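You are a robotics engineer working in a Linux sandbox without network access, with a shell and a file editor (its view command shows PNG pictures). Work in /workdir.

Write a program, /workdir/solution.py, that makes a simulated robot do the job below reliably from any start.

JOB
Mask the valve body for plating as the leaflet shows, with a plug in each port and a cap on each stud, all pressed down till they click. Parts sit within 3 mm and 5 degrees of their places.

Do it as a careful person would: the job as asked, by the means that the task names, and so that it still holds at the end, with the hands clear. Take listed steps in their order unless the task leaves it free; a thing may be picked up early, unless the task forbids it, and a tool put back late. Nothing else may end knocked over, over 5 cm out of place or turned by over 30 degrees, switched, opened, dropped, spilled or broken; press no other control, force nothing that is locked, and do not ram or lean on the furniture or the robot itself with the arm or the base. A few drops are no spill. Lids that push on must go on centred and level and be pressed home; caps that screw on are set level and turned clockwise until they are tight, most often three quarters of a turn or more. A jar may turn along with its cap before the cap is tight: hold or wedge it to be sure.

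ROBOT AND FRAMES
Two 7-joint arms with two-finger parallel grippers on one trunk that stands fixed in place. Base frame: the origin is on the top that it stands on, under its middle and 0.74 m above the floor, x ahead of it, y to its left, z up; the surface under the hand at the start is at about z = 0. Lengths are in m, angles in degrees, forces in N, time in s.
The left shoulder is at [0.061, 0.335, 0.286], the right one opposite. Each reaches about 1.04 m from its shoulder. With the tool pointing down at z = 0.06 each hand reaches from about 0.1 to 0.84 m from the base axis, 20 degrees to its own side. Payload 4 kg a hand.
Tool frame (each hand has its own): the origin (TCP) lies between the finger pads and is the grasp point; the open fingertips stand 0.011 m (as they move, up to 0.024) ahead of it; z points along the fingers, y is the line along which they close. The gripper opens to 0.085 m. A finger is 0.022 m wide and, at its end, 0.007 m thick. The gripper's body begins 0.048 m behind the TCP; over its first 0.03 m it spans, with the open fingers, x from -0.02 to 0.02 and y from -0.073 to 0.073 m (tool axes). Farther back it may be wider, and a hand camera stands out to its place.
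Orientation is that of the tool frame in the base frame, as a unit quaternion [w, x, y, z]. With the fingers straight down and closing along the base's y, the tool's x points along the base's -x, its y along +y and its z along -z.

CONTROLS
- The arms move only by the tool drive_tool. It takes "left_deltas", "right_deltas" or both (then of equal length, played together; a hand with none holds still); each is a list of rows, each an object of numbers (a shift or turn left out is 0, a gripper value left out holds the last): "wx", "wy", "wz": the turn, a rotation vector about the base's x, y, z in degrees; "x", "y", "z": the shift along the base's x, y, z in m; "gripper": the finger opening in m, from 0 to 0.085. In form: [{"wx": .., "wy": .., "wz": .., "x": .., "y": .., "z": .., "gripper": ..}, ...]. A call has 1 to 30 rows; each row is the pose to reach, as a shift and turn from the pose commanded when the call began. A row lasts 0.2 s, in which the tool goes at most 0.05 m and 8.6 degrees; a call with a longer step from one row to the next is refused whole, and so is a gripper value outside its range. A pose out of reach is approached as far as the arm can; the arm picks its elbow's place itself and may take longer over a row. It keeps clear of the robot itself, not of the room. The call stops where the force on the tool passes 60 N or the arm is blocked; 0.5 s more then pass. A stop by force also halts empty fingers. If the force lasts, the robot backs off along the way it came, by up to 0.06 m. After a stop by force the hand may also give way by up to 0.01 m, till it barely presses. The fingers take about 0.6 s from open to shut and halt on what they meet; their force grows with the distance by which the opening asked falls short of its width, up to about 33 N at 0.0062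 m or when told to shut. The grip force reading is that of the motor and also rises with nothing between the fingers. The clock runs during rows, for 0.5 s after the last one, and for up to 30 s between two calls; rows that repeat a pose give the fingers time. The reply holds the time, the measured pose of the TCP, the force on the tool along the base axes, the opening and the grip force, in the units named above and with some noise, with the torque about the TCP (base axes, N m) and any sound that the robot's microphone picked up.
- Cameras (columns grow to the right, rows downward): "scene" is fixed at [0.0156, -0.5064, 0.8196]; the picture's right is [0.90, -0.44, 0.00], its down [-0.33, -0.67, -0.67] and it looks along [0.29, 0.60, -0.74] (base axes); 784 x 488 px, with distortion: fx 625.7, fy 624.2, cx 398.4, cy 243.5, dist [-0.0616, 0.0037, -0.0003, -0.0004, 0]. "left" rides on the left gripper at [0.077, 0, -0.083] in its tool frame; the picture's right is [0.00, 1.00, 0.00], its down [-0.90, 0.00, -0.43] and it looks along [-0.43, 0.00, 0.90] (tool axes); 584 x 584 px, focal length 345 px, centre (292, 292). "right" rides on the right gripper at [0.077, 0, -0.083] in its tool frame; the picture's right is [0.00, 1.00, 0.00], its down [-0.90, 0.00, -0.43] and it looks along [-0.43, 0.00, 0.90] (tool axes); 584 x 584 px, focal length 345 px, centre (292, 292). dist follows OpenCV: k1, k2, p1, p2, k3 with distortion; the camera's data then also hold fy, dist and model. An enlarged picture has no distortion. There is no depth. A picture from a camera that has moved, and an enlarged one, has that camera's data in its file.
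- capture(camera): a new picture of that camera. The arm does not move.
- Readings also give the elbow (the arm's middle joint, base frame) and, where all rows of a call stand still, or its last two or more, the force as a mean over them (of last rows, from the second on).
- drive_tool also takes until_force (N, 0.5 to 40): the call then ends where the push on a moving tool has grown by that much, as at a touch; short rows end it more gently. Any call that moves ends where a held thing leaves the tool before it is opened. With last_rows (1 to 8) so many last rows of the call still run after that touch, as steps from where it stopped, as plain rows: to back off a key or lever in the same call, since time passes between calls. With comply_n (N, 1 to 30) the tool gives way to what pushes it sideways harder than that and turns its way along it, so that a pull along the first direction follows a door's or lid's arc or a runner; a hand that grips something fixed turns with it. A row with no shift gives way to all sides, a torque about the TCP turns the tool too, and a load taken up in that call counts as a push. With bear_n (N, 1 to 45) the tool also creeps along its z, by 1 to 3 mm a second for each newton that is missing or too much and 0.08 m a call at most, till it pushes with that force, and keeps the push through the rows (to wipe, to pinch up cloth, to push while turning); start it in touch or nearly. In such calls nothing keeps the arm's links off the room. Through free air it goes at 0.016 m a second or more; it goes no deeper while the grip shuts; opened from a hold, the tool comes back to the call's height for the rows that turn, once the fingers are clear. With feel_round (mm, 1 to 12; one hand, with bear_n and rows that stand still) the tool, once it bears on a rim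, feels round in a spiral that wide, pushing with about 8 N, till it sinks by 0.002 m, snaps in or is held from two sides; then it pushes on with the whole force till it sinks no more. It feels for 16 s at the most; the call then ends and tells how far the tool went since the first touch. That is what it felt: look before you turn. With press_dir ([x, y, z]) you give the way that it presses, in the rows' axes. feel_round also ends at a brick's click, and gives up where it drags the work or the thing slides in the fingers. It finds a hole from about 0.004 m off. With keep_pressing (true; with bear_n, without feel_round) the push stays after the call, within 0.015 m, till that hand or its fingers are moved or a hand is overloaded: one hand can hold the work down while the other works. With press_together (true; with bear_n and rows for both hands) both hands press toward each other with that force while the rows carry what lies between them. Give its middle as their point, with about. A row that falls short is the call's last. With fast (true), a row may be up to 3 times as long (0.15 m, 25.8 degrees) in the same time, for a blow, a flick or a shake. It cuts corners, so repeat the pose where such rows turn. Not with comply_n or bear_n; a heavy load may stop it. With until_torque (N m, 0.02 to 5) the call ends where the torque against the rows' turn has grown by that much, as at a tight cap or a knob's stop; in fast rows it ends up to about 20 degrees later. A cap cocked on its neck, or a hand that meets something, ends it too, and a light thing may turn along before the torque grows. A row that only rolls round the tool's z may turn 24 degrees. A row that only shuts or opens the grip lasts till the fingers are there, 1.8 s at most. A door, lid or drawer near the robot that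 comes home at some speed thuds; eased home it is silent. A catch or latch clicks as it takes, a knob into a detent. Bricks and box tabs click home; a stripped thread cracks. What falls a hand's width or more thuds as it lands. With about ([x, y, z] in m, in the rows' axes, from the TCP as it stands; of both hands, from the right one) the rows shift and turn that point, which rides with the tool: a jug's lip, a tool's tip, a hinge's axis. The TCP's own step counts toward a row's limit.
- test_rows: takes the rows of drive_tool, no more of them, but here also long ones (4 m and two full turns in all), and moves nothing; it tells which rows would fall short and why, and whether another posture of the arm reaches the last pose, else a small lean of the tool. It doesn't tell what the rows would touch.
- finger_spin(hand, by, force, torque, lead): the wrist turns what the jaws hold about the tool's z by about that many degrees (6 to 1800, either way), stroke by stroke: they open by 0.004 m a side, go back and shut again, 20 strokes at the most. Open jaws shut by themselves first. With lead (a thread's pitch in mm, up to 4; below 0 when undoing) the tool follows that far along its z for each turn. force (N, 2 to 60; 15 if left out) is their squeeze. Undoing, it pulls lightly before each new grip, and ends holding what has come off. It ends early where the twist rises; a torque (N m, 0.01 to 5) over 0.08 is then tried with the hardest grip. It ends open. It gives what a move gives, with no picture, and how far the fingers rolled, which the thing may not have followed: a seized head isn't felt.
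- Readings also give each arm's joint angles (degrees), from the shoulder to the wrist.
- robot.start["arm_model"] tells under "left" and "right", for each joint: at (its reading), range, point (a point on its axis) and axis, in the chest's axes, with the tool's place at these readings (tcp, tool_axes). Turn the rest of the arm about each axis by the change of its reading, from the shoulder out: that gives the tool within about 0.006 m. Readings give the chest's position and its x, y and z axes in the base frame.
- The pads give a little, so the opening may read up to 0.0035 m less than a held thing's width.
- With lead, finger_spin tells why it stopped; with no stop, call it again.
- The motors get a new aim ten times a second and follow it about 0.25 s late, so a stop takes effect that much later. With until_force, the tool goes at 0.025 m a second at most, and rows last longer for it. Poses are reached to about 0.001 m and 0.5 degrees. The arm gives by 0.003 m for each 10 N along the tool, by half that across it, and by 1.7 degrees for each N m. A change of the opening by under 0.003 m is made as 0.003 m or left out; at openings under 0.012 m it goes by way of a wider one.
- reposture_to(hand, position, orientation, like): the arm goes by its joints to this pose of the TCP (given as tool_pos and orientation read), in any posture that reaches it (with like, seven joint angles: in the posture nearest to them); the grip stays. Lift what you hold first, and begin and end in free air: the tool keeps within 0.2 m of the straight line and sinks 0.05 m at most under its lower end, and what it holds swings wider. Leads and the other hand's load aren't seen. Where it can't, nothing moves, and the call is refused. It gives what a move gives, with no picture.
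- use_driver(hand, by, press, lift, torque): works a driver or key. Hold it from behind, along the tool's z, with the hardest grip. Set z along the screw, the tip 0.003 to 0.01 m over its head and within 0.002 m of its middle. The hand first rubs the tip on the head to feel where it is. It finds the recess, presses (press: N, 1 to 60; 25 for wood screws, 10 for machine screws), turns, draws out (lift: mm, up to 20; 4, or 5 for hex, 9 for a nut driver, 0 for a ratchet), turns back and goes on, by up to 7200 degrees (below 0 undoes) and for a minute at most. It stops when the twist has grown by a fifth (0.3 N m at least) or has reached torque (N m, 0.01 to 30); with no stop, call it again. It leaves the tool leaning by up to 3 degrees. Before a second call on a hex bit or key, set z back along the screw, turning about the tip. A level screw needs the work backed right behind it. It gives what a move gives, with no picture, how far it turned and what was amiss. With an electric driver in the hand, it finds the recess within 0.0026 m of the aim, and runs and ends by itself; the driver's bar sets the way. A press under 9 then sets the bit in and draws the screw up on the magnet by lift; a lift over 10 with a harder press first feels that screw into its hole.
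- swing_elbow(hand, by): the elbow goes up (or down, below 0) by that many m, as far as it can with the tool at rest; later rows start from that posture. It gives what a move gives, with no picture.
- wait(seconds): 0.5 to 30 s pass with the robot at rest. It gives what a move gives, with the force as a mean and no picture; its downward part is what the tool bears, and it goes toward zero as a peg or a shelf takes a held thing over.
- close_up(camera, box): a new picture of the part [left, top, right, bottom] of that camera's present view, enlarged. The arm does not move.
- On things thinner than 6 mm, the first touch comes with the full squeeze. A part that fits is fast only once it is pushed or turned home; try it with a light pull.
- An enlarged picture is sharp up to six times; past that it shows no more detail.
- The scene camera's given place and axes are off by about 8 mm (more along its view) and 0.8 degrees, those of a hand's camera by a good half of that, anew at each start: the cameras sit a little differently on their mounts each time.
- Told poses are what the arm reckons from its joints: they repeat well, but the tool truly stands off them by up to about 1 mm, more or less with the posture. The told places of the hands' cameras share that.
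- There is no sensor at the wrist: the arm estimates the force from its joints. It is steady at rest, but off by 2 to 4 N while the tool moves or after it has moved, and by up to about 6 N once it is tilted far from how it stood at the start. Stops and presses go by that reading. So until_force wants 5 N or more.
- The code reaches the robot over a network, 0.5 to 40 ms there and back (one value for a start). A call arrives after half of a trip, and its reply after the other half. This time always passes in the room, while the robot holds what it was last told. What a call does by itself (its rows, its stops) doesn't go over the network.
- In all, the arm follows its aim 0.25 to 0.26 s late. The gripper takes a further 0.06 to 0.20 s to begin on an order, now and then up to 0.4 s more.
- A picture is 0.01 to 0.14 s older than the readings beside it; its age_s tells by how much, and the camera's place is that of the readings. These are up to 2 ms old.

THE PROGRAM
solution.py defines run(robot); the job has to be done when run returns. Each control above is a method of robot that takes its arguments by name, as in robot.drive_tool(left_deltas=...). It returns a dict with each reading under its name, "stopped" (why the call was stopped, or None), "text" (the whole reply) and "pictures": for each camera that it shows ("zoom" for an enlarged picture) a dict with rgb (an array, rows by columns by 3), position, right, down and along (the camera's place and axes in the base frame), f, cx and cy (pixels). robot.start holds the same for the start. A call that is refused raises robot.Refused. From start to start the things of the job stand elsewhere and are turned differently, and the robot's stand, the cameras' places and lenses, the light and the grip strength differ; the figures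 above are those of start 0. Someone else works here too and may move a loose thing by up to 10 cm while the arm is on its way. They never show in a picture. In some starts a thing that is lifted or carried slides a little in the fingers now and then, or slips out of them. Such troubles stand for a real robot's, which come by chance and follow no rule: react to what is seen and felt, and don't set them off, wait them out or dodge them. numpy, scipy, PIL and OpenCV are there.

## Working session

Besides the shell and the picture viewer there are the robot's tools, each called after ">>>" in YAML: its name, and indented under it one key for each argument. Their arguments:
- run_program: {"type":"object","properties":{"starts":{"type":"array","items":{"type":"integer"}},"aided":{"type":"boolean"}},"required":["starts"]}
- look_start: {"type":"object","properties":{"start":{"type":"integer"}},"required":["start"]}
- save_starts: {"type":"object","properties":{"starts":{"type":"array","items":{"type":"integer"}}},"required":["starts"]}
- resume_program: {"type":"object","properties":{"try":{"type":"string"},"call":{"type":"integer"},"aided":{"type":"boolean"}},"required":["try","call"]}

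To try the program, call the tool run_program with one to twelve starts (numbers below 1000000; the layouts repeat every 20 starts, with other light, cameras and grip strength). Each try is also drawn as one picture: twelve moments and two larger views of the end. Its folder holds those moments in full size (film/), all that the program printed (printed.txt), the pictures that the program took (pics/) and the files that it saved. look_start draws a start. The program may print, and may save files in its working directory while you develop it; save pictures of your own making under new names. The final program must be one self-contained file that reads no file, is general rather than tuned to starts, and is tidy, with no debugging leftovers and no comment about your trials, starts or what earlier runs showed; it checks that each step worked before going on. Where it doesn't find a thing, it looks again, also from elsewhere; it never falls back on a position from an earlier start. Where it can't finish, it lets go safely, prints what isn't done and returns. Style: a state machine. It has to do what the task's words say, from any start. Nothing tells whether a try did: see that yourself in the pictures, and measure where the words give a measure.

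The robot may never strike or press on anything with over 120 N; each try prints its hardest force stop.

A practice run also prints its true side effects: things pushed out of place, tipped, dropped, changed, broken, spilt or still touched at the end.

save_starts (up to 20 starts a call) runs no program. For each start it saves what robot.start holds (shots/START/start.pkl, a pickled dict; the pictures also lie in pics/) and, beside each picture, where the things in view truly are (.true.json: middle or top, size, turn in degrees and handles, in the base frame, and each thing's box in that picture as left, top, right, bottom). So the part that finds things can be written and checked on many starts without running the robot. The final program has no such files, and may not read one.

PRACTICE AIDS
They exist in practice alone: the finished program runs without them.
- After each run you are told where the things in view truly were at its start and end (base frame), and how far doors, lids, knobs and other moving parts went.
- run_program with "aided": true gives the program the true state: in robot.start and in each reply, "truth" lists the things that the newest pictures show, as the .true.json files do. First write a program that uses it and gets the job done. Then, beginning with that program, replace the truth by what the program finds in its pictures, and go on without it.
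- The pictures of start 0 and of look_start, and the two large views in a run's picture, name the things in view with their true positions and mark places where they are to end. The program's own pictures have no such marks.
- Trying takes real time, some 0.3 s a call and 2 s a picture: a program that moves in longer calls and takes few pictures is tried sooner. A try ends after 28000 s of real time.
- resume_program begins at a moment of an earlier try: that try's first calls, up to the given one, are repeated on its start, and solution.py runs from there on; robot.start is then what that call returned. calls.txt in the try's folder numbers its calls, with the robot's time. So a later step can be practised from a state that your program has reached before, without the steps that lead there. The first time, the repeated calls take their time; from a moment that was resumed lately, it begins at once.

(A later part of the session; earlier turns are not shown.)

```bash
cd /workdir; cat dev/src/c_room.py dev/src/d_hands.py dev/src/e_plan.py
```

```text
# ---------------------------------------------------------------- the room

# The mast's foot, bracket, plate and pole, and the columns of the arms.
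ROBOT_SOLIDS = [rod((0, 0, 0), (0, 0, 0.045), 0.049), box((-0.04, -0.032, 0), (0.04, 0.032, 0.09)),
                box((-0.1, -0.028, 0.085), (0.076, 0.028, 0.112)), rod((-0.022, 0, 0.085), (-0.2, 0, 0.7), 0.02),
                rod((0.06, 0.33, 0), (0.06, 0.33, 0.75), 0.05), rod((0.06, -0.33, 0), (0.06, -0.33, 0.75), 0.05)]
TABLE_MIDDLE = np.array([0.27, 0.0, 0.0])
LEAFLET_WIDTH, LEAFLET_LEAN = 0.42, 28
LEAST_BOARD_HEIGHT, BOARD_HEIGHT, TRAY_HEIGHT, TRAY_LEAST_WIDTH = 14 * MM, 24 * MM, 38 * MM, 80 * MM
PEG_PITCH, PEG_RADIUS = 44 * MM, 4.5 * MM


def leaflet_solid(foot, right, left):
    """A slab that leans back from its foot, with these ends."""
    return box((0, right, 0), (0.2, left, 0.31)).moved(foot @ Pose(np.zeros(3), turn([0, LEAFLET_LEAN, 0])))


def find_leaflet(views):
    """The leaflet from its foot, the nearest long and crisp step from the table up to white, or None."""
    corner, shape, window = np.array([0.3, -0.48]), (300, 960), int(LEAFLET_WIDTH / MM)
    steps = np.zeros(shape, np.float32)
    for view in views:
        brightness, shown = level_map(view, view.brightness, 0.0, corner, shape)
        saturation, _ = level_map(view, view.hsv[..., 1], 0.0, corner, shape)
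        plain = 1 - grown(np.uint8((saturation > 0.25) | ~shown), 4)
        rise = gaussian_filter1d(brightness, 1.5, axis=0, order=1)
        crisp = np.minimum(rise, rise - gaussian_filter1d(rise, 5, axis=0))
        steps = np.maximum(steps, np.clip(crisp / 0.015 - 0.5, 0, 1) * plain)
    best = (0.0, None)
    for slope in np.linspace(-0.35, 0.35, 141):
        shear = np.float32([[1, 0, 0], [slope, 1, -slope * shape[1] / 2]])
        straight = cv2.warpAffine(steps, shear, shape[::-1], flags=cv2.INTER_LINEAR | cv2.WARP_INVERSE_MAP)
        for row, scores in enumerate(cv2.blur(straight, (window, 1), borderType=cv2.BORDER_CONSTANT)):
            merit = scores.max() + 1 - row / shape[0]
            if scores.max() > 0.35 and merit > best[0]:
                middles = corner[1] + np.flatnonzero(scores > scores.max() - 0.02) * MM
                foot = flat_pose(corner[0] + row * MM, 0, -np.degrees(np.arctan(slope)))
                best = merit, leaflet_solid(foot, middles[0] - LEAFLET_WIDTH / 2, middles[-1] + LEAFLET_WIDTH / 2)
    return best[1]


class Room:
    """What is known of the leaflet and the valve body, and which of its sites are masked."""

    def __init__(self):
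        self.leaflet, self.valve, self.filled = None, None, set()

    def seated_parts(self):
        return [seated_part(self.valve, site) for site in self.filled]

    def backdrop(self):
        """The leaflet, and a wall a little behind its foot for what stands to either side of it."""
        if self.leaflet is None:
            return []
        return [self.leaflet, Solid(self.leaflet.pose.shifted([0.06, 0, 0]), self.leaflet.half + [0, 0.6, 0])]

    def solids(self):
        solids = ROBOT_SOLIDS + self.backdrop()
        if self.valve is not None:
            studs = [rod(place, place + CAP.stroke * UP, STUD_RADIUS) for kind, place in SITES if kind is CAP]
            solids += [solid.moved(self.valve) for solid in [box((*-VALVE_HALF, -VALVE_TOP), (*VALVE_HALF, 0))] + studs]
            solids += [solid for part in self.seated_parts() for solid in part.solids]
        return solids

    def hide_backdrop(self, view):
        view.hidden |= view.silhouette([solid.surface(0.05) for solid in self.backdrop()])

    def spot_valve(self, view):
        """Follows the valve body if a view shows it elsewhere; tells whether it shows it at all."""
        seen = search_valve(view)
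        if seen is not None and (self.valve is None or not seen.is_near(self.valve, 3 * MM, 4)):
            self.valve = seen
        return seen is not None

    def measure_valve(self, view, filled):
        """Takes the valve body's exact pose from a near view; tells whether three ports fitted."""
        valve, matches = fit_valve(view, self.valve, filled)
        if np.sum(matches > 0.45) >= 3:
            self.valve = valve
        return np.sum(matches > 0.45) >= 3

    def loose_patches(self, view, colour, height, *parts):
        """The patches of a colour in a view from above, but for the seated parts and the given ones."""
        known = view.silhouette([piece for part in [*self.seated_parts(), *parts] for piece in part.pieces])
        return patches(view, view.mask(colour) * (grown(known, 3) + view.hidden == 0), height)

    def spots(self, view, kind):
        """Where a view from above shows something that may be a loose part of this kind."""
        trays = [board for board in self.loose_patches(view, "wood", TRAY_HEIGHT)
                 if 2 * board.half[1] > TRAY_LEAST_WIDTH]
        return [patch.pose.at for patch in self.loose_patches(view, kind.colour, 2 * kind.rest_height)
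                if 7 * MM < patch.half[0] < 48 * MM and 4 * MM < patch.half[1] < 28 * MM
                and all(tray.distance(patch.pose.at) > 0 for tray in trays)]

    def boards(self, view, part):
        """The wooden things in a view from above. A part that rests on one shows how high it is."""
        solids, points = [], np.vstack([solid.surface(3 * MM) for solid in part.solids])
        for board in self.loose_patches(view, "wood", BOARD_HEIGHT, part):
            (length, width, _), base = board.half, board.pose.raised(-BOARD_HEIGHT / 2)
            over = np.all(np.abs(base.inward(points)[:, :2]) < board.half[:2] - 3 * MM, axis=1)
            height = max(LEAST_BOARD_HEIGHT, points[over, 2].min(initial=BOARD_HEIGHT))
            if 2 * width > TRAY_LEAST_WIDTH:
                height = TRAY_HEIGHT
            solids.append(box((-length, -width, 0), (length, width, height)).moved(base))
            solids += [rod((x, 0, 0), (x, 0, BOARD_HEIGHT), PEG_RADIUS).moved(base) for x in (-PEG_PITCH, 0, PEG_PITCH)]
        return solids

    def other_parts(self, view, part):
        return [patch for kind in KINDS for patch in self.loose_patches(view, kind.colour, 2 * kind.radius, part)]


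# ---------------------------------------------------------------- the arms

SIDES = {"left": 1, "right": -1}
SHOULDER = np.array([0.06, 0.33, 0.286])
UPPER_ARM, FOREARM, WRIST_LENGTH = 0.42, 0.315, 0.309
JOINT_LIMITS, LEAST_BEND = np.array([172, 124, 172, 144, 172, 115, 170]), 15


class Setback(Exception):
    """A step didn't work out."""


def oriented(yaw, lean=(0, 0, 0)):
    """The axes of a tool that points down, is turned by yaw and then leaned by a rotation vector."""
    return turn(lean) @ turn(yaw * UP) @ DOWN


def looking_from(eye, yaw, tilt):
    """The tool pose that puts the camera there, with the fingers tilted toward the camera's side."""
    axes = turn(yaw * UP) @ oriented(0, [0, tilt, 0])
    return Pose(eye - axes @ CAMERA_MOUNT.at, axes)


def yaw_and_lean(axes):
    hinge = np.cross(-UP, axes[:, 2])
    lean = hinge * angle_between(-UP, axes[:, 2]) / max(np.linalg.norm(hinge), 1e-9)
    return bearing((turn(-lean) @ axes @ DOWN)[:, 0]), lean


class Hand:
    """One arm with its gripper and camera. Both hands share the newest readings.

    barred holds poses that the hand has failed to reach or to grasp from, so as to try others.
    """

    def __init__(self, robot, name, readings):
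        self.robot, self.name, self.side, self.readings = robot, name, SIDES[name], readings
        self.camera = Camera()
        self.other = None
        self.barred = []
        self.heard_click = False

    def read(self, key):
        return self.readings[f"{self.name}_{key}"]

    @property
    def pose(self):
        w, x, y, z = self.read("orientation")
        return Pose(np.array(self.read("tool_pos")), Rotation.from_quat([x, y, z, w]).as_matrix())

    @property
    def width(self):
        return self.read("gripper_width")

    @property
    def holds(self):
        return self.width > 5 * MM and self.read("grasp_force") > 8

    def joints(self, pose):
        """The joint angles that reach a pose with the elbow up."""
        mirror = np.diag([1, self.side, 1])
        wrist = mirror @ pose.backed(WRIST_LENGTH).at - SHOULDER
        bend = np.arccos(np.clip((wrist @ wrist - UPPER_ARM ** 2 - FOREARM ** 2) / (2 * UPPER_ARM * FOREARM), -1, 1))
        lift = np.degrees(np.arctan2(np.hypot(*wrist[:2]), wrist[2])
                          - np.arctan2(FOREARM * np.sin(bend), UPPER_ARM + FOREARM * np.cos(bend)))
        forearm = turn(bearing(wrist) * UP) @ turn([0, lift + np.degrees(bend), 0])
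        tool = forearm.T @ mirror @ pose.axes @ mirror @ turn(180 * UP)
        roll = (bearing(tool[:, 2]) + 90) % 180 - 90
        tool = turn(-roll * UP) @ tool
        pitch = np.degrees(np.arctan2(tool[0, 2], tool[2, 2]))
        return np.array([-bearing(wrist), lift, 0, np.degrees(bend), roll, pitch, bearing(tool[1, 1::-1])])

    def is_in_range(self, pose):
        joints = self.joints(pose)
        return np.all(np.abs(joints) < JOINT_LIMITS) and joints[3] > LEAST_BEND

    def can_reach(self, *poses):
        return all(self.is_in_range(pose) and not any(pose.is_near(barred, 6 * MM, 8) for barred in self.barred)
                   for pose in poses)

    def easy_yaw(self, pose):
        """The yaw at which the last joint is in the middle of its range."""
        return bearing(pose.backed(WRIST_LENGTH).at - SHOULDER * [1, self.side, 1]) + 180 * self.side

    def path(self, ways, step, angle_step):
        """Poses in short steps through the ways, turning so that the last joint keeps in range."""
        at, (yaw, lean) = self.pose.at, yaw_and_lean(self.pose.axes)
        yaw = nearest_turn(yaw, self.easy_yaw(self.pose) - self.side * self.read("joint angles")[6])
        poses = []
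        for way in ways:
            next_yaw, next_lean = yaw_and_lean(way.axes)
            next_yaw = nearest_turn(next_yaw, self.easy_yaw(way))
            swing = np.linalg.norm([*(next_lean - lean), next_yaw - yaw])
            count = int(max(np.linalg.norm(way.at - at) / step, swing / angle_step)) + 1
            poses += [Pose(at + (way.at - at) * share,
                           oriented(yaw + (next_yaw - yaw) * share, lean + (next_lean - lean) * share))
                      for share in np.arange(1, count + 1) / count]
            at, yaw, lean = way.at, next_yaw, next_lean
        return poses

    def deltas(self, poses, start, width=None):
        rows = [dict(zip(("x", "y", "z", "wx", "wy", "wz"), np.r_[
            pose.at - start.at, Rotation.from_matrix(pose.axes @ start.axes.T).as_rotvec(degrees=True)
        ].tolist())) for pose in poses]
        if width is not None:
            rows[0]["gripper"] = float(width)
        return {f"{self.name}_deltas": rows}

    def way_is_open(self, goal):
        """Whether the robot itself finds the straight way to a pose within reach."""
        reply = self.robot.test_rows(**self.deltas(self.path([goal], 0.05, 20), self.pose))
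        return "every row is in reach" in reply["text"]

    def drive(self, poses, start, width=None, **options):
        try:
            reply = self.robot.drive_tool(**self.deltas(poses, start, width), **options)
        except self.robot.Refused as refusal:
            raise Setback(f"the {self.name} hand's move was refused: {refusal}") from None
        self.readings.update(reply)
        self.heard_click |= any(line.startswith("heard") and ("snap" in line or "click" in line)
                                for line in reply["text"].splitlines())
        return reply

    def go(self, *ways, width=None):
        """Goes along straight lines through free air."""
        poses, start = self.path(ways, 0.04, 7) + [ways[-1]], self.pose
        for first in range(0, len(poses), 30):
            reply = self.drive(poses[first:first + 30], start, width)
            if reply["stopped"] or "out of reach" in reply["text"]:
                self.barred.append(ways[-1])
                raise Setback(f"the {self.name} hand didn't get through: {reply['stopped'] or 'out of reach'}")
            start = poses[first:first + 30][-1]

    def feel_toward(self, goal, step=5 * MM, force=10):
        """Goes slowly toward a pose and stops at a touch; tells whether it touched anything."""
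        poses, start = self.path([goal], step, 2) + [goal], self.pose
        for first in range(0, len(poses), 30):
            if self.drive(poses[first:first + 30], start, until_force=force)["stopped"]:
                return True
            start = poses[first:first + 30][-1]
        return False

    def close_in(self, goal):
        """Goes the last stretch along the fingers, slowly and exactly, with nothing to be touched."""
        for pose in (goal.backed(0.03), goal):
            self.feel_toward(pose)
            if not self.pose.is_near(pose, 2.5 * MM, 3):
                self.barred.append(goal)
                raise Setback(f"something is in the {self.name} hand's way")
            if not self.pose.is_near(pose, 0.8 * MM, 1):
                self.drive([pose] * 2, self.pose)

    def travel(self, goal):
        """Goes by the joints, in hops along the straight line with the elbow up; tells whether it got there."""
        for pose in self.path([goal], 0.3, 120):
            orientation = np.roll(Rotation.from_matrix(pose.axes).as_quat(), 1)
            try:
                reply = self.robot.reposture_to(
                    hand=self.name, position=pose.at.tolist(), orientation=orientation.tolist(),
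                    like=np.clip(self.joints(pose), -JOINT_LIMITS, JOINT_LIMITS).tolist())
            except self.robot.Refused:
                return False
            self.readings.update(reply)
            if reply["stopped"]:
                raise Setback(f"the {self.name} hand was stopped: {reply['stopped']}")
        return True

    def bear(self, force, **options):
        self.drive([self.pose] * 8, self.pose, bear_n=force, **options)

    def grip(self, width):
        self.drive([self.pose] * 2, self.pose, width)

    def look(self, at=None, reach=None):
        """A view; with a point, an enlarged one of what lies within reach of it."""
        if at is None:
            picture = self.robot.capture(camera=self.name)["pictures"][self.name]
        else:
            local = (self.pose @ CAMERA_MOUNT @ self.camera.offset).inward(at)
            half = int(np.clip(FOCAL_LENGTH * reach / local[2], 49, PICTURE_SIZE / 2))
            middle = np.clip(PICTURE_SIZE / 2 + FOCAL_LENGTH * local[:2] / local[2], half, PICTURE_SIZE - half)
            frame_box = [int(edge) for edge in (*(middle.round() - half), *(middle.round() + half))]
            picture = self.robot.close_up(camera=self.name, box=frame_box)["pictures"]["zoom"]
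        view = View(picture, self.camera, self.pose.at)
        for hand in (self, self.other):
            if np.linalg.norm(hand.pose.at - self.pose.at) < 0.2:
                view.hide_fingers(hand.pose, hand.width)
        return view


# ---------------------------------------------------------------- planning

APPROACH = 0.18
FLOOR_GAP, GOOD_BITE, FULL_BITE = 2.5 * MM, 3 * MM, 10 * MM
TAKE_GAP, RELEASE_GAP = 7 * MM, 4.5 * MM
# The gap between each open finger and the part, and what a narrow one adds to a grasp's cost.
GAPS = [(6 * MM, 0), (3.5 * MM, 1), (2 * MM, 2.5)]
DETOUR_COST = 8


def offer_pose(side):
    """Where a hand holds a part out to the other: from its own side, with the part's front end down."""
    lean = turn([0, 15, 0]) @ turn([25 * side, 0, 0])
    return Pose(np.array([0.3, 0.06 * side, 0.18]), lean @ frame([0, -side, 0], -UP))


def grip_from_behind(kind, spare=0.0):
    """A part as the pressing hand holds it, in that hand's frame."""
    return Part(kind, Pose((kind.back_grip + spare + tip_ahead(kind.back_width)) * UP, DOWN))


def take_pose(giver, held, width, most_spare=6):
    """Where the other hand can take a held part from behind, in the giver's frame, or None.

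    Its fingers may end up to most_spare mm short of their usual place, to keep off the giver's.
    """
    if angle_between(held.axis, [-1, 0, 0]) > 30:
        return None
    kind, solids = held.kind, HAND_SOLIDS + finger_solids(width, -1) + finger_solids(width, 1)
    for spare in np.arange(most_spare + 1) * MM:
        front = Pose(held.pose.at, frame(held.axis, [0, -giver.side, 0]))
        pose = front @ grip_from_behind(kind, spare).pose.inverse()
        if all(is_clear(pose, kind.back_width + 2 * gap, solids, 0.5 * MM) for gap in (0, TAKE_GAP)):
            return pose if giver.other.is_in_range(offer_pose(giver.side) @ pose) else None
    return None


def seat_pose(hand, room, site, held):
    """The tool pose that seats a held part, with the camera over the ports if it can be, or None."""
    if angle_between(held.axis, -UP) > 20:
        return None
    front, solids = seated_part(room.valve, site).pose.at, room.solids()
    ports = room.valve.outward(np.mean([place for _, place in SITES[:4]], axis=0))
    for swing in sorted(range(-180, 180, 15), key=abs):
        pose = (Pose(front, frame(UP, heading(bearing(ports - front) + swing)))
                @ Pose(held.pose.at, frame(held.axis, [1, 0, 0])).inverse())
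        if hand.can_reach(pose, pose.raised(0.14)) and all(
                is_clear(pose.raised(height), held.kind.back_width + 2 * RELEASE_GAP, solids)
                for height in (0, 0.025, 0.05)):
            return pose
    return None


@dataclass
class Grasp:
    """width is that of the part between the pads, opening that of the fingers on their way to it."""
    tool: Pose
    width: float
    opening: float
    cost: float
    hand: Hand = None


@dataclass
class Pinch:
    """A place between the pads and the line they close along; they must reach least_bite past it."""
    middle: np.ndarray
    line: np.ndarray
    width: float
    least_bite: float
    cost: float


def pinches(part):
    """The ways to pinch a part: across it, or end to end. Askew is a last resort, as that turns it."""
    if abs(slope_of(part)) > 75:
        lines = [heading(angle) for angle in range(0, 180, 15)]
    else:
        lines = [unit(np.cross(UP, part.axis))]
        for twist in range(-60, 61, 15):
            line = heading(bearing(part.axis) + twist)
            yield Pinch(part.middle, line, np.ptp(np.vstack(part.pieces) @ line), 0, 2 + abs(twist) / 4)
    for (rank, (along, width)), line in product(enumerate(part.kind.waists), lines):
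        yield Pinch(part.pose.outward(along * UP), line, width, GOOD_BITE, rank)


def grasps(part):
    """Grasps from above, upright or leaning, that reach well past the part's axis but not the floor."""
    floor = part.lowest + FLOOR_GAP
    for pinch, facing, pitch, roll in product(pinches(part), (1, -1), (0, 12, -12, 24, -24), (0, 12, -12)):
        axes = frame(-UP, facing * np.cross(pinch.line, UP)) @ turn([roll, pitch, 0])
        for offset, (gap, gap_cost) in product(np.array([0, 4, -4, 7, -7]) * MM, GAPS):
            opening = pinch.width + 2 * gap
            droop = np.abs(axes[2, :2]) @ [PAD_HALF_WIDTH, opening / 2 + PAD_THICKNESS] + offset * axes[2, 0]
            deepest = min(FULL_BITE, (pinch.middle[2] - floor - droop) / -axes[2, 2])
            cost = pinch.cost + gap_cost + (abs(pitch) + abs(roll)) / 10 + (offset / (5 * MM)) ** 2
            for rank, bite in enumerate(np.arange(deepest, pinch.least_bite, -3 * MM)):
                tool = Pose(pinch.middle - axes @ [offset, 0, tip_ahead(pinch.width) - bite], axes)
                yield Grasp(tool, pinch.width, opening, cost + 3 * rank + 3 * max(0, GOOD_BITE - bite) / MM)


def best_grasp(part, hands, room, site, obstacles):
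    """The roomiest plain grasp, or None. One after which the part must be put down again costs more."""
    pressers = [hand for hand in hands if seat_pose(hand, room, site, grip_from_behind(part.kind)) is not None]
    solids, best = sorted(room.solids() + obstacles, key=lambda solid: solid.distance(part.middle)), None
    for grasp in sorted(grasps(part), key=lambda each: each.cost):
        tool = grasp.tool
        if best is not None and grasp.cost >= best.cost:
            break
        if not (all(is_clear(tool.backed(distance), grasp.opening, solids) for distance in (0, 0.02, 0.05, 0.1))
                and is_clear(tool, grasp.width + 5 * MM, part.solids) and is_clear(tool, grasp.width, solids)):
            continue
        held = part.moved(tool.inverse())
        tightness = sum(not is_clear(tool, grasp.opening, solids, spare * MM) for spare in (0.5, 1.5, 2.5))
        for rank, hand in enumerate(hands):
            if hand.can_reach(tool, tool.backed(APPROACH)):
                direct = (hand in pressers and angle_between(held.axis, -UP) < 15
                          or hand.other in pressers and take_pose(hand, held, grasp.width, 3) is not None)
                cost = grasp.cost + tightness + 0.5 * rank + DETOUR_COST * (not direct)
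                if best is None or cost < best.cost:
                    best = replace(grasp, cost=cost, hand=hand)
    return best


def resting_pose(hand, held, view, solids):
    """The tool pose that lays a held part on the roomiest piece of table in view, or None."""
    places = [TABLE_MIDDLE + [x, y, 10 * MM]
              for x, y in product(np.arange(-0.12, 0.13, 0.01), np.arange(-0.2, 0.21, 0.01))]
    places = np.array([place for place in places if view.shows(place + 0.04 * circle(8)).all()]).reshape(-1, 3)
    room_round = np.min([solid.distance(places) for solid in solids], axis=0)
    merits = np.minimum(room_round, 0.06) - 0.05 * np.linalg.norm(places - TABLE_MIDDLE, axis=1)
    tilt = 45 if abs(held.axis[2]) > 0.7 else 0
    lowest_points = np.vstack(held.pieces + [gripper_points(round(hand.width / MM))[0]])
    for place, swing in product(places[np.argsort(-merits)[:60]], (0, 45, -45, 90, -90, 135, -135)):
        axes = turn((hand.easy_yaw(Pose(place, DOWN)) + swing) * UP) @ oriented(0, [0, -tilt, 0])
        pose = Pose(np.r_[(place - axes @ held.middle)[:2], 1.5 * MM - (lowest_points @ axes[2]).min()], axes)
        if hand.can_reach(pose, pose.raised(APPROACH)) and all(
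                is_clear(pose.raised(height), hand.width + 2 * TAKE_GAP, solids, 5 * MM) for height in (0, 0.05, 0.1)):
            return pose
    return None
```

```bash
cd /workdir; cat dev/src/f_job.py
```

```text
# ---------------------------------------------------------------- the job

TRAVEL_HEIGHT, CLEAR_HEIGHT, OVERHEAD, SAFE_TIP_HEIGHT = 0.21, 0.28, 0.4, 78 * MM
# The left camera's places and tilts for a survey; the last ones serve when something is still missing.
SURVEY_EYES = [((0.36, 0.15, 0.45), 20), ((0.13, 0.19, 0.42), 25), ((0.36, 0.4, 0.45), 12), ((0.03, 0.11, 0.45), 25)]
# Swing from the easy yaw, tilt of the fingers, slant of the line of sight, and distance.
CALIBRATION_EYES = [(-90, 25, 0, 0.2), (-90, 0, 17, 0.2), (0, 0, 17, 0.25), (90, 0, 17, 0.2)]
PRESS_FORCE, TAMP_FORCE = 32, 40
MOST_STEPS, MOST_SETBACKS, MOST_SURVEYS, MOST_PRESSES, MOST_VISITS = 250, 10, 4, 3, 2


class State(Enum):
    START = auto()
    SURVEY = auto()
    CALIBRATE = auto()
    CHOOSE = auto()
    INSPECT = auto()
    PLAN = auto()
    PICK = auto()
    HAND_OVER = auto()
    PUT_DOWN = auto()
    ALIGN = auto()
    PRESS = auto()
    CHECK = auto()
    TAMP = auto()
    RECOVER = auto()
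    FINISH = auto()
    END = auto()


@dataclass(eq=False)
class Spot:
    """Where a loose part was seen, and how often a hand has gone there for it."""
    kind: Kind
    place: np.ndarray
    visits: int = 0


@dataclass
class Effort:
    """What the present site has taken so far."""
    setbacks: int = 0
    surveys: int = 0
    put_downs: int = 0
    presses: int = 0
    pressed_home: bool = False


class Job:
    """The state machine. Each state is the method of that name, and returns the next state."""

    def __init__(self, robot):
        readings = dict(robot.start)
        self.hands = left, right = [Hand(robot, name, readings) for name in SIDES]
        left.other, right.other = right, left
        self.room, self.effort, self.spots, self.uncalibrated = Room(), Effort(), [], list(self.hands)
        self.hand = left                                # the hand at work
        self.spot = self.part = self.grasp = None       # the part to be picked
        self.views = []                                 # the near views of it
        self.boards, self.other_parts = [], []          # what lies round it
        self.held = self.held_width = None              # the part in the hand's frame, and its width there
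        self.seat = None                                # the tool pose that seats it

    @property
    def site(self):
        return min(set(range(len(SITES))) - self.room.filled)

    @property
    def kind(self):
        return SITES[self.site][0]

    def run(self):
        state, steps = State.START, 0
        while state is not State.END:
            steps += 1
            if steps > MOST_STEPS or self.effort.setbacks >= MOST_SETBACKS:
                state = State.FINISH
            try:
                state = getattr(self, state.name.lower())()
            except Setback as setback:
                print(f"{state.name}: {setback}")
                self.effort.setbacks += 1
                state = State.RECOVER

    # ------------------------------------------------------------ getting about

    def is_free(self, hand, pose):
        return hand.can_reach(pose) and is_clear(pose, hand.width, self.room.solids(), 15 * MM)

    def bring(self, hand, goal):
        """Takes a hand to a pose in free air, by way of the table's middle if the straight way won't do."""
        if all(self.is_free(hand, pose) for pose in hand.path([goal], 0.06, 40)[:-1]) and hand.travel(goal):
            return
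        hub = Pose(np.array([0.32, 0.16 * hand.side, 0.31]), DOWN)
        if not (hand.travel(Pose(hub.at, oriented(hand.easy_yaw(hub)))) and hand.travel(goal)):
            hand.barred.append(goal)
            raise Setback(f"the {hand.name} hand found no way")

    def withdraw(self, hand):
        """Draws a hand back along its fingers, and up to where it may travel."""
        if hand.pose.at[2] < TRAVEL_HEIGHT + 0.05:
            back = hand.pose.backed(0.07)
            hand.go(back, back.raised(max(0, TRAVEL_HEIGHT - back.at[2])))

    def park(self, hand):
        place = Pose(np.array([0.18, 0.63 * hand.side, 0.34]), DOWN)
        if apart(hand.pose.at, place.at) > 0.02:
            self.bring(hand, Pose(place.at, oriented(hand.easy_yaw(place))))

    def send(self, hand, goal):
        """Makes this the hand at work, with the other one out of its way."""
        self.park(hand.other)
        self.hand = hand
        self.bring(hand, goal)

    def hands_for(self, place):
        """Both hands, first the one on the place's side or, near the middle, the one at work."""
        return sorted(self.hands, key=lambda hand: -hand.side * place[1] - 0.15 * (hand is self.hand))

    # ------------------------------------------------------------ looking

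    def look_down_on(self, place, hands):
        """A wide view from above a place; the valve body is followed in it."""
        for pull, hand, swing in product((0, 0.04, 0.08), hands, (0, 60, -60)):
            eye = np.r_[place[:2], OVERHEAD] + pull * heading(bearing(TABLE_MIDDLE - place))
            pose = looking_from(eye, hand.easy_yaw(Pose(eye, DOWN)) + swing, 12)
            if self.is_free(hand, pose):
                self.send(hand, pose)
                view = hand.look()
                self.room.hide_backdrop(view)
                return view, self.room.spot_valve(view)
        raise Setback("no hand can look down on the place")

    def look_aslant(self, place):
        """An enlarged view of a place from a step aside, where least stands in the line of sight."""
        hand, solids = self.hand, self.room.solids()

        def merit(pose):
            sight = np.linspace(place, pose.outward(CAMERA_MOUNT.at), 40)[3:]
            return min(0.02, *(solid.distance(sight).min() for solid in solids)) - 0.02 * apart(pose.at, TABLE_MIDDLE)

        poses = [pose for pose in map(hand.pose.shifted, 0.1 * circle(8)) if self.is_free(hand, pose)]
        if not poses:
            raise Setback("there is no room for a second look")
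        self.bring(hand, max(poses, key=merit))
        return hand.look(place, 0.05)

    def check_hold(self):
        if not self.hand.holds:
            raise Setback(f"the {self.kind.name} has slipped out")

    def measure_held(self, *lookers):
        """Finds how the part now sits in the fingers."""
        hand = self.hand
        self.check_hold()
        expected = self.held.moved(hand.pose).squashed(hand.pose.axes[:, 1], hand.width / self.held_width)
        seen = fit_part(expected, [looker.look(expected.middle, 0.04) for looker in lookers], gripped_like(expected))
        if seen.match < 0.3:
            raise Setback(f"the {self.kind.name} can't be made out in the fingers")
        self.held = seen.moved(hand.pose.inverse())

    def take_hold(self, hand, part, width):
        """Shuts the fingers on a part and checks that it is between them."""
        hand.grip(0)
        if not (hand.holds and 0.55 * width < hand.width < width + 4 * MM):
            hand.barred.append(hand.pose)
            raise Setback(f"the {hand.name} hand didn't get hold of the {part.kind.name}")
        held = part.moved(hand.pose.inverse())
        self.hand, self.held, self.held_width = hand, held.shifted(held.middle * [0, -1, 0]), width

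    # ------------------------------------------------------------ states

    def start(self):
        for hand in sorted(self.hands, key=lambda each: -each.side * each.pose.at[1]):
            x, y, _ = hand.pose.at
            hand.go(Pose(np.array([min(x, 0.42), y, 0.36]), hand.pose.axes))
            self.park(hand)
        return State.SURVEY

    def survey(self):
        """Looks over the table with both hands for the leaflet, the valve body and the loose parts."""
        room, views = self.room, []
        self.effort.surveys += 1
        if self.effort.surveys > MOST_SURVEYS:
            return State.FINISH
        for hand in (self.hand, self.hand.other):
            for eye, tilt in SURVEY_EYES[:2 if self.effort.surveys == 1 else None]:
                pose = looking_from(np.array(eye) * [1, hand.side, 1], 0, tilt)
                if self.is_free(hand, pose):
                    self.send(hand, pose)
                    views.append(hand.look())
        room.leaflet = find_leaflet(views) or room.leaflet
        for view in views:
            room.hide_backdrop(view)
        if room.leaflet is None or not (any(room.spot_valve(view) for view in views) or room.valve):
            return State.SURVEY
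        self.spots = []
        for view, kind in product(views, KINDS):
            for place in room.spots(view, kind):
                if all(spot.kind is not kind or apart(spot.place, place) > 0.022 for spot in self.spots):
                    self.spots.append(Spot(kind, place))
        return State.CHOOSE

    def calibrate(self):
        """Calibrates a hand's camera from several views of the open ports."""
        hand, sightings = self.hand if self.hand in self.uncalibrated else self.hand.other, []
        hand.camera.offset = Camera().offset
        for swing, tilt, slant, distance in CALIBRATION_EYES:
            target = self.room.valve.at
            yaw = hand.easy_yaw(Pose(target, DOWN)) + hand.side * swing
            sight = turn(yaw * UP) @ turn([0, -slant, 0]) @ UP
            poses = (looking_from(target + sight * (distance + more), yaw, tilt) for more in (0, 0.04, 0.08, 0.12))
            pose = next((pose for pose in poses if self.is_free(hand, pose)), None)
            if pose is not None:
                self.send(hand, pose)
                view = hand.look(target, 0.087)
                if self.room.spot_valve(view):
                    sightings.append((view, self.room.valve))
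                else:
                    self.look_down_on(target, [hand])
        if len(sightings) < 2:
            self.room.valve = None
            raise Setback(f"the {hand.name} hand can't see the valve body from near by")
        valve, error = calibrate(hand.camera, sightings)
        if error > 0.45 * MM:
            raise Setback("the views of the valve body don't agree")
        self.room.valve = valve
        self.uncalibrated.remove(hand)
        return State.CHOOSE

    def choose(self):
        """Chooses a part for the next site; those near the valve body go first, to make room."""
        if self.room.valve is None or self.room.leaflet is None:
            return State.SURVEY
        if self.uncalibrated:
            return State.CALIBRATE
        if len(self.room.filled) == len(SITES):
            return State.FINISH
        spots = [spot for spot in self.spots if spot.kind is self.kind and spot.visits < MOST_VISITS]
        if not spots:
            return State.SURVEY
        self.spot = min(spots, key=lambda spot: (spot.visits, apart(spot.place, self.room.valve.at)))
        self.spot.visits += 1
        return State.INSPECT

    def inspect(self):
        """Finds the chosen part's exact pose, and what lies round it."""
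        spot = self.spot
        for _ in range(3):
            wide, _ = self.look_down_on(spot.place, self.hands_for(spot.place))
            places = [place for place in self.room.spots(wide, spot.kind) if apart(place, spot.place) < 0.14]
            if not places:
                self.spots.remove(spot)
                return State.CHOOSE
            before, spot.place = spot.place, min(places, key=lambda place: apart(place, spot.place))
            if apart(before, spot.place) < 0.03:
                break
        self.views = [self.hand.look(spot.place, 0.05), self.look_aslant(spot.place)]
        self.part = find_part(spot.kind, self.views, spot.place)
        if self.part.match < 0.65:
            return State.CHOOSE
        self.boards, self.other_parts = self.room.boards(wide, self.part), self.room.other_parts(wide, self.part)
        return State.PLAN

    def plan(self):
        """Plans the grasp; where nothing else will do, the fingers may nudge other loose parts."""
        hands = self.hands_for(self.part.middle)
        self.grasp = best_grasp(self.part, hands, self.room, self.site, self.boards + self.other_parts)
        if self.grasp is None and self.spot.visits > 1:
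            self.grasp = best_grasp(self.part, hands, self.room, self.site, self.boards)
        return State.CHOOSE if self.grasp is None else State.PICK

    def pick(self):
        """Takes the part, after a last look from just above it."""
        hand, tool, part = self.grasp.hand, self.grasp.tool, self.part
        self.send(hand, tool.backed(APPROACH))
        if not hand.way_is_open(tool):
            hand.barred.append(tool)
            return State.PLAN
        hand.go(tool.backed(max(0.04, SAFE_TIP_HEIGHT - part.lowest)), width=self.grasp.opening)
        self.views.append(hand.look(part.middle, 0.04))
        seen = fit_part(part, self.views[-1:], as_high_as(part))
        if seen.match < 0.4 or apart(seen.middle, part.middle) > 4 * MM or angle_between(seen.axis, part.axis) > 8:
            raise Setback(f"the {part.kind.name} isn't where it was")
        if part.kind is CAP and not faces_right_way(part, self.views):
            hand.go(tool.backed(APPROACH))
            self.part = part.turned_round()
            return State.PLAN
        tool = tool.shifted(seen.middle - part.middle)
        hand.close_in(tool)
        self.take_hold(hand, seen, self.grasp.width)
        self.spots.remove(self.spot)
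        hand.feel_toward(tool.backed(0.03), force=15)
        hand.go(tool.backed(APPROACH))
        self.check_hold()
        if seat_pose(hand, self.room, self.site, self.held) is not None:
            return State.ALIGN
        if (take_pose(hand, self.held, hand.width) is not None
                and seat_pose(hand.other, self.room, self.site, grip_from_behind(part.kind)) is not None):
            return State.HAND_OVER
        return State.PUT_DOWN

    def hand_over(self):
        """The other hand takes the part from behind, with both cameras on it."""
        giver, taker, kind = self.hand, self.hand.other, self.kind

        def taking():
            pose = take_pose(giver, self.held, giver.width)
            if pose is None:
                raise Setback(f"the {kind.name} sits too badly in the fingers to be handed over")
            return giver.pose @ pose

        self.bring(giver, offer_pose(giver.side).backed(0.06))
        giver.go(offer_pose(giver.side))
        self.bring(taker, taking().backed(0.14))
        taker.go(taking().backed(0.045), width=kind.back_width + 2 * TAKE_GAP)
        self.measure_held(giver, taker)
        taker.close_in(taking())
        opening = self.held_width + 2 * TAKE_GAP
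        self.take_hold(taker, self.held.moved(giver.pose), kind.back_width)
        giver.grip(opening)
        giver.go(giver.pose.backed(0.04))
        self.measure_held(giver, taker)
        self.withdraw(giver)
        self.park(giver)
        self.effort.presses = 0
        return State.ALIGN

    def put_down(self):
        """Lays the part on a free piece of table, from where it can be taken the right way."""
        hand = self.hand
        self.effort.put_downs += 1
        view, _ = self.look_down_on(TABLE_MIDDLE, [hand])
        part = self.held.moved(hand.pose)
        pose = resting_pose(hand, self.held, view,
                            self.room.solids() + self.room.boards(view, part) + self.room.other_parts(view, part))
        if pose is None:
            raise Setback("there is no room to put the part down")
        self.bring(hand, pose.raised(APPROACH))
        hand.go(pose.raised(SAFE_TIP_HEIGHT))
        self.check_hold()
        hand.feel_toward(pose, force=8)
        hand.grip(self.held_width + 2 * TAKE_GAP)
        self.spots.append(Spot(self.held.kind, hand.pose.outward(self.held.middle)))
        self.held = None
        self.withdraw(hand)
        return State.CHOOSE if self.effort.put_downs < MOST_SETBACKS else State.FINISH

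    def align(self):
        """Hovers over the site, and measures the valve body and the part from there."""
        hand, room = self.hand, self.room
        hover = SAFE_TIP_HEIGHT - VALVE_TOP + self.kind.sunk

        def seating():
            pose = seat_pose(hand, room, self.site, self.held)
            if pose is None:
                raise Setback(f"the {hand.name} hand can't set the {self.kind.name} in")
            return pose

        for _ in range(3):
            seat = seating()
            self.bring(hand, seat.raised(0.14))
            hand.go(seat.raised(hover))
            found = room.measure_valve(hand.look(room.valve.at, 0.075), room.filled)
            if found:
                self.measure_held(hand)
                self.seat = seating()
                if self.seat.is_near(seat, 12 * MM, 12):
                    return State.PRESS
            self.withdraw(hand)
            if not found and not any(self.look_down_on(place, [hand])[1] for place in (room.valve.at, TABLE_MIDDLE)):
                break
        raise Setback("the valve body can't be made out")

    def press(self):
        """Sets the part in, feeling for the way if it meets a rim, and presses till it clicks."""
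        hand, kind, seat = self.hand, self.kind, self.seat

        def on_rim():
            return hand.pose.at[2] - seat.at[2] > 0.6 * kind.stroke

        self.effort.presses += 1
        hand.heard_click = False
        hand.feel_toward(seat.raised(kind.stroke + 6 * MM))
        touched = hand.feel_toward(seat.raised(-6 * MM), step=1.5 * MM, force=8)
        if touched and on_rim():
            hand.bear(PRESS_FORCE, feel_round=4)
        if not touched or on_rim():
            if self.effort.presses >= MOST_PRESSES:
                raise Setback(f"the {kind.name} doesn't go in")
            self.withdraw(hand)
            return State.ALIGN
        hand.bear(PRESS_FORCE)
        self.effort.pressed_home = hand.heard_click
        hand.grip(kind.back_width + 2 * RELEASE_GAP)
        self.held = None
        self.withdraw(hand)
        return State.CHECK

    def check(self):
        """Looks whether the part is in its site, and whether the earlier ones still are."""
        room, site = self.room, self.site
        view = self.hand.look(room.valve.at, 0.09)
        if not room.measure_valve(view, room.filled | {site}):
            self.look_down_on(room.valve.at, self.hands_for(room.valve.at))
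            view = self.hand.look(room.valve.at, 0.09)
            room.measure_valve(view, room.filled | {site})
        shares = {each: covered(view, room.valve, each) for each in room.filled | {site}}
        missing = {each for each, share in shares.items() if share is not None and share < (0.75 if each == site else 0.3)}
        if site not in missing and not self.effort.pressed_home:
            return State.TAMP
        room.filled = set(shares) - missing
        if missing:
            self.spots = []
            raise Setback("a part isn't in its site")
        self.effort = Effort()
        for hand in self.hands:
            hand.barred.clear()
        return State.CHOOSE

    def tamp(self):
        """Presses a part that stands in its site, but hasn't clicked, with the shut fingertips."""
        on_top = Part(self.kind, Pose((tip_ahead(0) + self.kind.length) * UP, DOWN))
        for hand in (self.hand, self.hand.other):
            pose = seat_pose(hand, self.room, self.site, on_top)
            if pose is not None:
                self.send(hand, pose.raised(0.12))
                hand.heard_click = False
                hand.go(pose.raised(0.03), width=0)
                hand.feel_toward(pose.raised(-4 * MM), step=2 * MM, force=8)
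                hand.bear(TAMP_FORCE)
                self.effort.pressed_home = hand.heard_click or abs(hand.pose.at[2] - pose.at[2]) < 2.5 * MM
                self.withdraw(hand)
                if self.effort.pressed_home:
                    return State.CHECK
        raise Setback(f"the {self.kind.name} doesn't click")

    def recover(self):
        """Gets both hands into free air, and goes on from what is then in them."""
        hand, lost = self.hand, self.held is not None and not self.hand.holds
        if lost:
            self.held, self.spots, self.effort.pressed_home = None, [], False
        over_site = lost and apart(hand.pose.at, seated_part(self.room.valve, self.site).middle) < 0.03
        for each in (hand.other, hand):
            if each.holds and (each is not hand or self.held is None):
                each.grip(min(each.width + 2 * TAKE_GAP, FULL_OPENING))
            self.withdraw(each)
        if self.held is not None:
            return State.PUT_DOWN
        return State.CHECK if over_site else State.CHOOSE

    def finish(self):
        """Sets down what is still held, takes both hands clear and tells what isn't done."""
        for hand in (self.hand.other, self.hand):
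            try:
                if hand.holds:
                    hand.feel_toward(hand.pose.raised(-hand.pose.at[2]), force=8)
                    hand.grip(min(hand.width + 2 * TAKE_GAP, FULL_OPENING))
                self.withdraw(hand)
                hand.go(hand.pose.raised(max(0, CLEAR_HEIGHT - hand.pose.at[2])))
            except Setback as setback:
                print(f"FINISH: {setback}")
        undone = [kind.name for site, (kind, _) in enumerate(SITES) if site not in self.room.filled]
        print(f"Not done: {', '.join(undone)}." if undone else "The valve body is masked.")
        return State.END


def run(robot):
    Job(robot).run()
```

```bash
cd /workdir; cat dev/harness.py
```

```text
# ================= development harness =================
import pickle, time
np.set_printoptions(precision=2, suppress=True, linewidth=200)
_log = None; _depth = 0
def P(*a): print(*a, file=_log, flush=True)
class Spy:
    def __init__(s, robot): s.r, s.start, s.Refused, s.calls, s.n = robot, robot.start, robot.Refused, [], 0
    def __getattr__(s, name):
        f = getattr(s.r, name)
        def call(**k):
            s.n += 1
            if s.n > 1700 or time.time() - T0 > 4800: raise RuntimeError('harness cap')
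            try: reply = f(**k)
            except s.Refused as e:
                s.calls.append((name, k, str(e))); P('   #%d REFUSED' % s.n, name, e); raise
            slim = {a: b for a, b in reply.items() if a != 'pictures'}
            slim['pictures'] = {c: {a: b for a, b in p.items() if a != 'rgb'} for c, p in (reply.get('pictures') or {}).items()}
            s.calls.append((name, k, slim))
            text = reply['text']
            odd = [l[:110] for l in text.split('\n') if l and not l.startswith(('left_', 'right_', 't:', 'chest', 'left joints', 'right joints', 'stopped in'))]
            if name in ('drive_tool', 'reposture_to'):
                h = k.get('hand') or [a for a in k if a.endswith('_deltas')][0].split('_')[0]
                opts = {a: b for a, b in k.items() if a in ('until_force', 'bear_n', 'feel_round')}
                P('   #%d %s %s t%.0f' % (s.n, name[:5], h[0], reply['t']), np.array(reply[h + '_tool_pos']) * 1e3, 'F', reply[h + '_force'], 'w%.1f' % (reply[h + '_gripper_width'] * 1e3), opts or '', (reply['stopped'] or '')[:75], odd or '', 'q', np.int32(reply[h + '_joint angles']) if name[0] == 'r' else '')
            elif name == 'test_rows' and 'every row is in reach' not in text: P('   #%d TEST' % s.n, text[:500])
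            elif name != 'test_rows': P('   #%d %s %s' % (s.n, name, k['camera']))
            return reply
        return call
def _wrap(owner, name, show):
    f = owner[name] if isinstance(owner, dict) else getattr(owner, name)
    def g(*a, **k):
        global _depth
        t = time.process_time(); quiet = name == 'faces_right_way'; _depth += quiet; r = f(*a, **k); _depth -= quiet
        if not _depth: P('  ', name, show(r, *a), '(%.1fs)' % (time.process_time() - t))
        return r
    if isinstance(owner, dict): owner[name] = g
    else: setattr(owner, name, g)
def _pose(p): return 'None' if p is None else '%s yaw %.1f' % (p.at * 1e3, bearing(p.axes[:, 0]))
def _part(p): return '%s m%.2f mid %s axis %s low %.1f' % (p.kind.name, p.match, p.middle * 1e3, p.axis, p.lowest * 1e3)
def _grasp(g, part, *a):
    if g is None: return 'None'
    h = part.moved(g.tool.inverse()); return '%s cost %.1f w%.0f open%.0f lean %.0f mid %s axis %s' % (g.hand.name, g.cost, g.width * 1e3, g.opening * 1e3, angle_between(g.tool.axes[:, 2], -UP), h.middle * 1e3, h.axis)
def instrument():
    G = globals()
    _wrap(G, 'search_valve', lambda r, *a: _pose(r))
    _wrap(G, 'fit_valve', lambda r, *a: '%s %s' % (_pose(r[0]), r[1]))
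    _wrap(G, 'calibrate', lambda r, c, s: '%s err %.2f off %s' % (_pose(r[0]), r[1] * 1e3, c.offset.at * 1e3))
    _wrap(G, 'fit_part', lambda r, g, *a: '%s d %s' % (_part(r), (r.middle - g.middle) * 1e3))
    _wrap(G, 'find_part', lambda r, *a: _part(r))
    _wrap(G, 'best_grasp', _grasp)
    _wrap(G, 'find_leaflet', lambda r, *a: r and '%s half %s' % (r.pose.outward(r.half * [-1, 0, -1]), r.half))
    _wrap(G, 'covered', lambda r, v, p, s: (s, r and round(float(r), 2)))
    _wrap(G, 'faces_right_way', lambda r, *a: r)
    _wrap(Job, 'measure_held', lambda r, j, *a: 'HELD front %s axis %s m%.2f' % (j.held.pose.at * 1e3, j.held.axis, j.held.match))
    def state(name):
        f = getattr(Job, name)
        def g(job):
            P('==', name.upper(), 'site', len(job.room.filled), job.hand.name, 'call', job.hands[0].robot.n, 'real %.0f' % (time.time() - T0))
            try: r = f(job)
            except Setback as e: P('!! SETBACK', name, e); raise
            if name == 'survey': P('   spots', [(s.kind.name, np.round(s.place[:2], 3).tolist()) for s in job.spots])
            if name == 'align' and job.seat is not None: P('   seat', _pose(job.seat))
            return r
        setattr(Job, name, g)
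    for s in State:
        if s is not State.END: state(s.name.lower())
T0 = time.time()
def run(robot):
    global _log
    _log = open('log.txt', 'w'); instrument(); spy = Spy(robot)
    job = Job(spy)
    try: job.run()
    except Exception:
        import traceback; P(traceback.format_exc()); print(traceback.format_exc()[-600:])
    finally:
        pickle.dump(({a: b for a, b in robot.start.items() if a != 'pictures'}, spy.calls), open('calls.pkl', 'wb'))
        pickle.dump({h.name: (h.camera.white, h.camera.offset.at, h.camera.offset.axes) for h in job.hands}, open('cams.pkl', 'wb'))
        if job.room.valve is not None: P('VALVE', _pose(job.room.valve), 'filled', job.room.filled)
        P('real %.0f cpu %.0f' % (time.time() - T0, time.process_time()))
```

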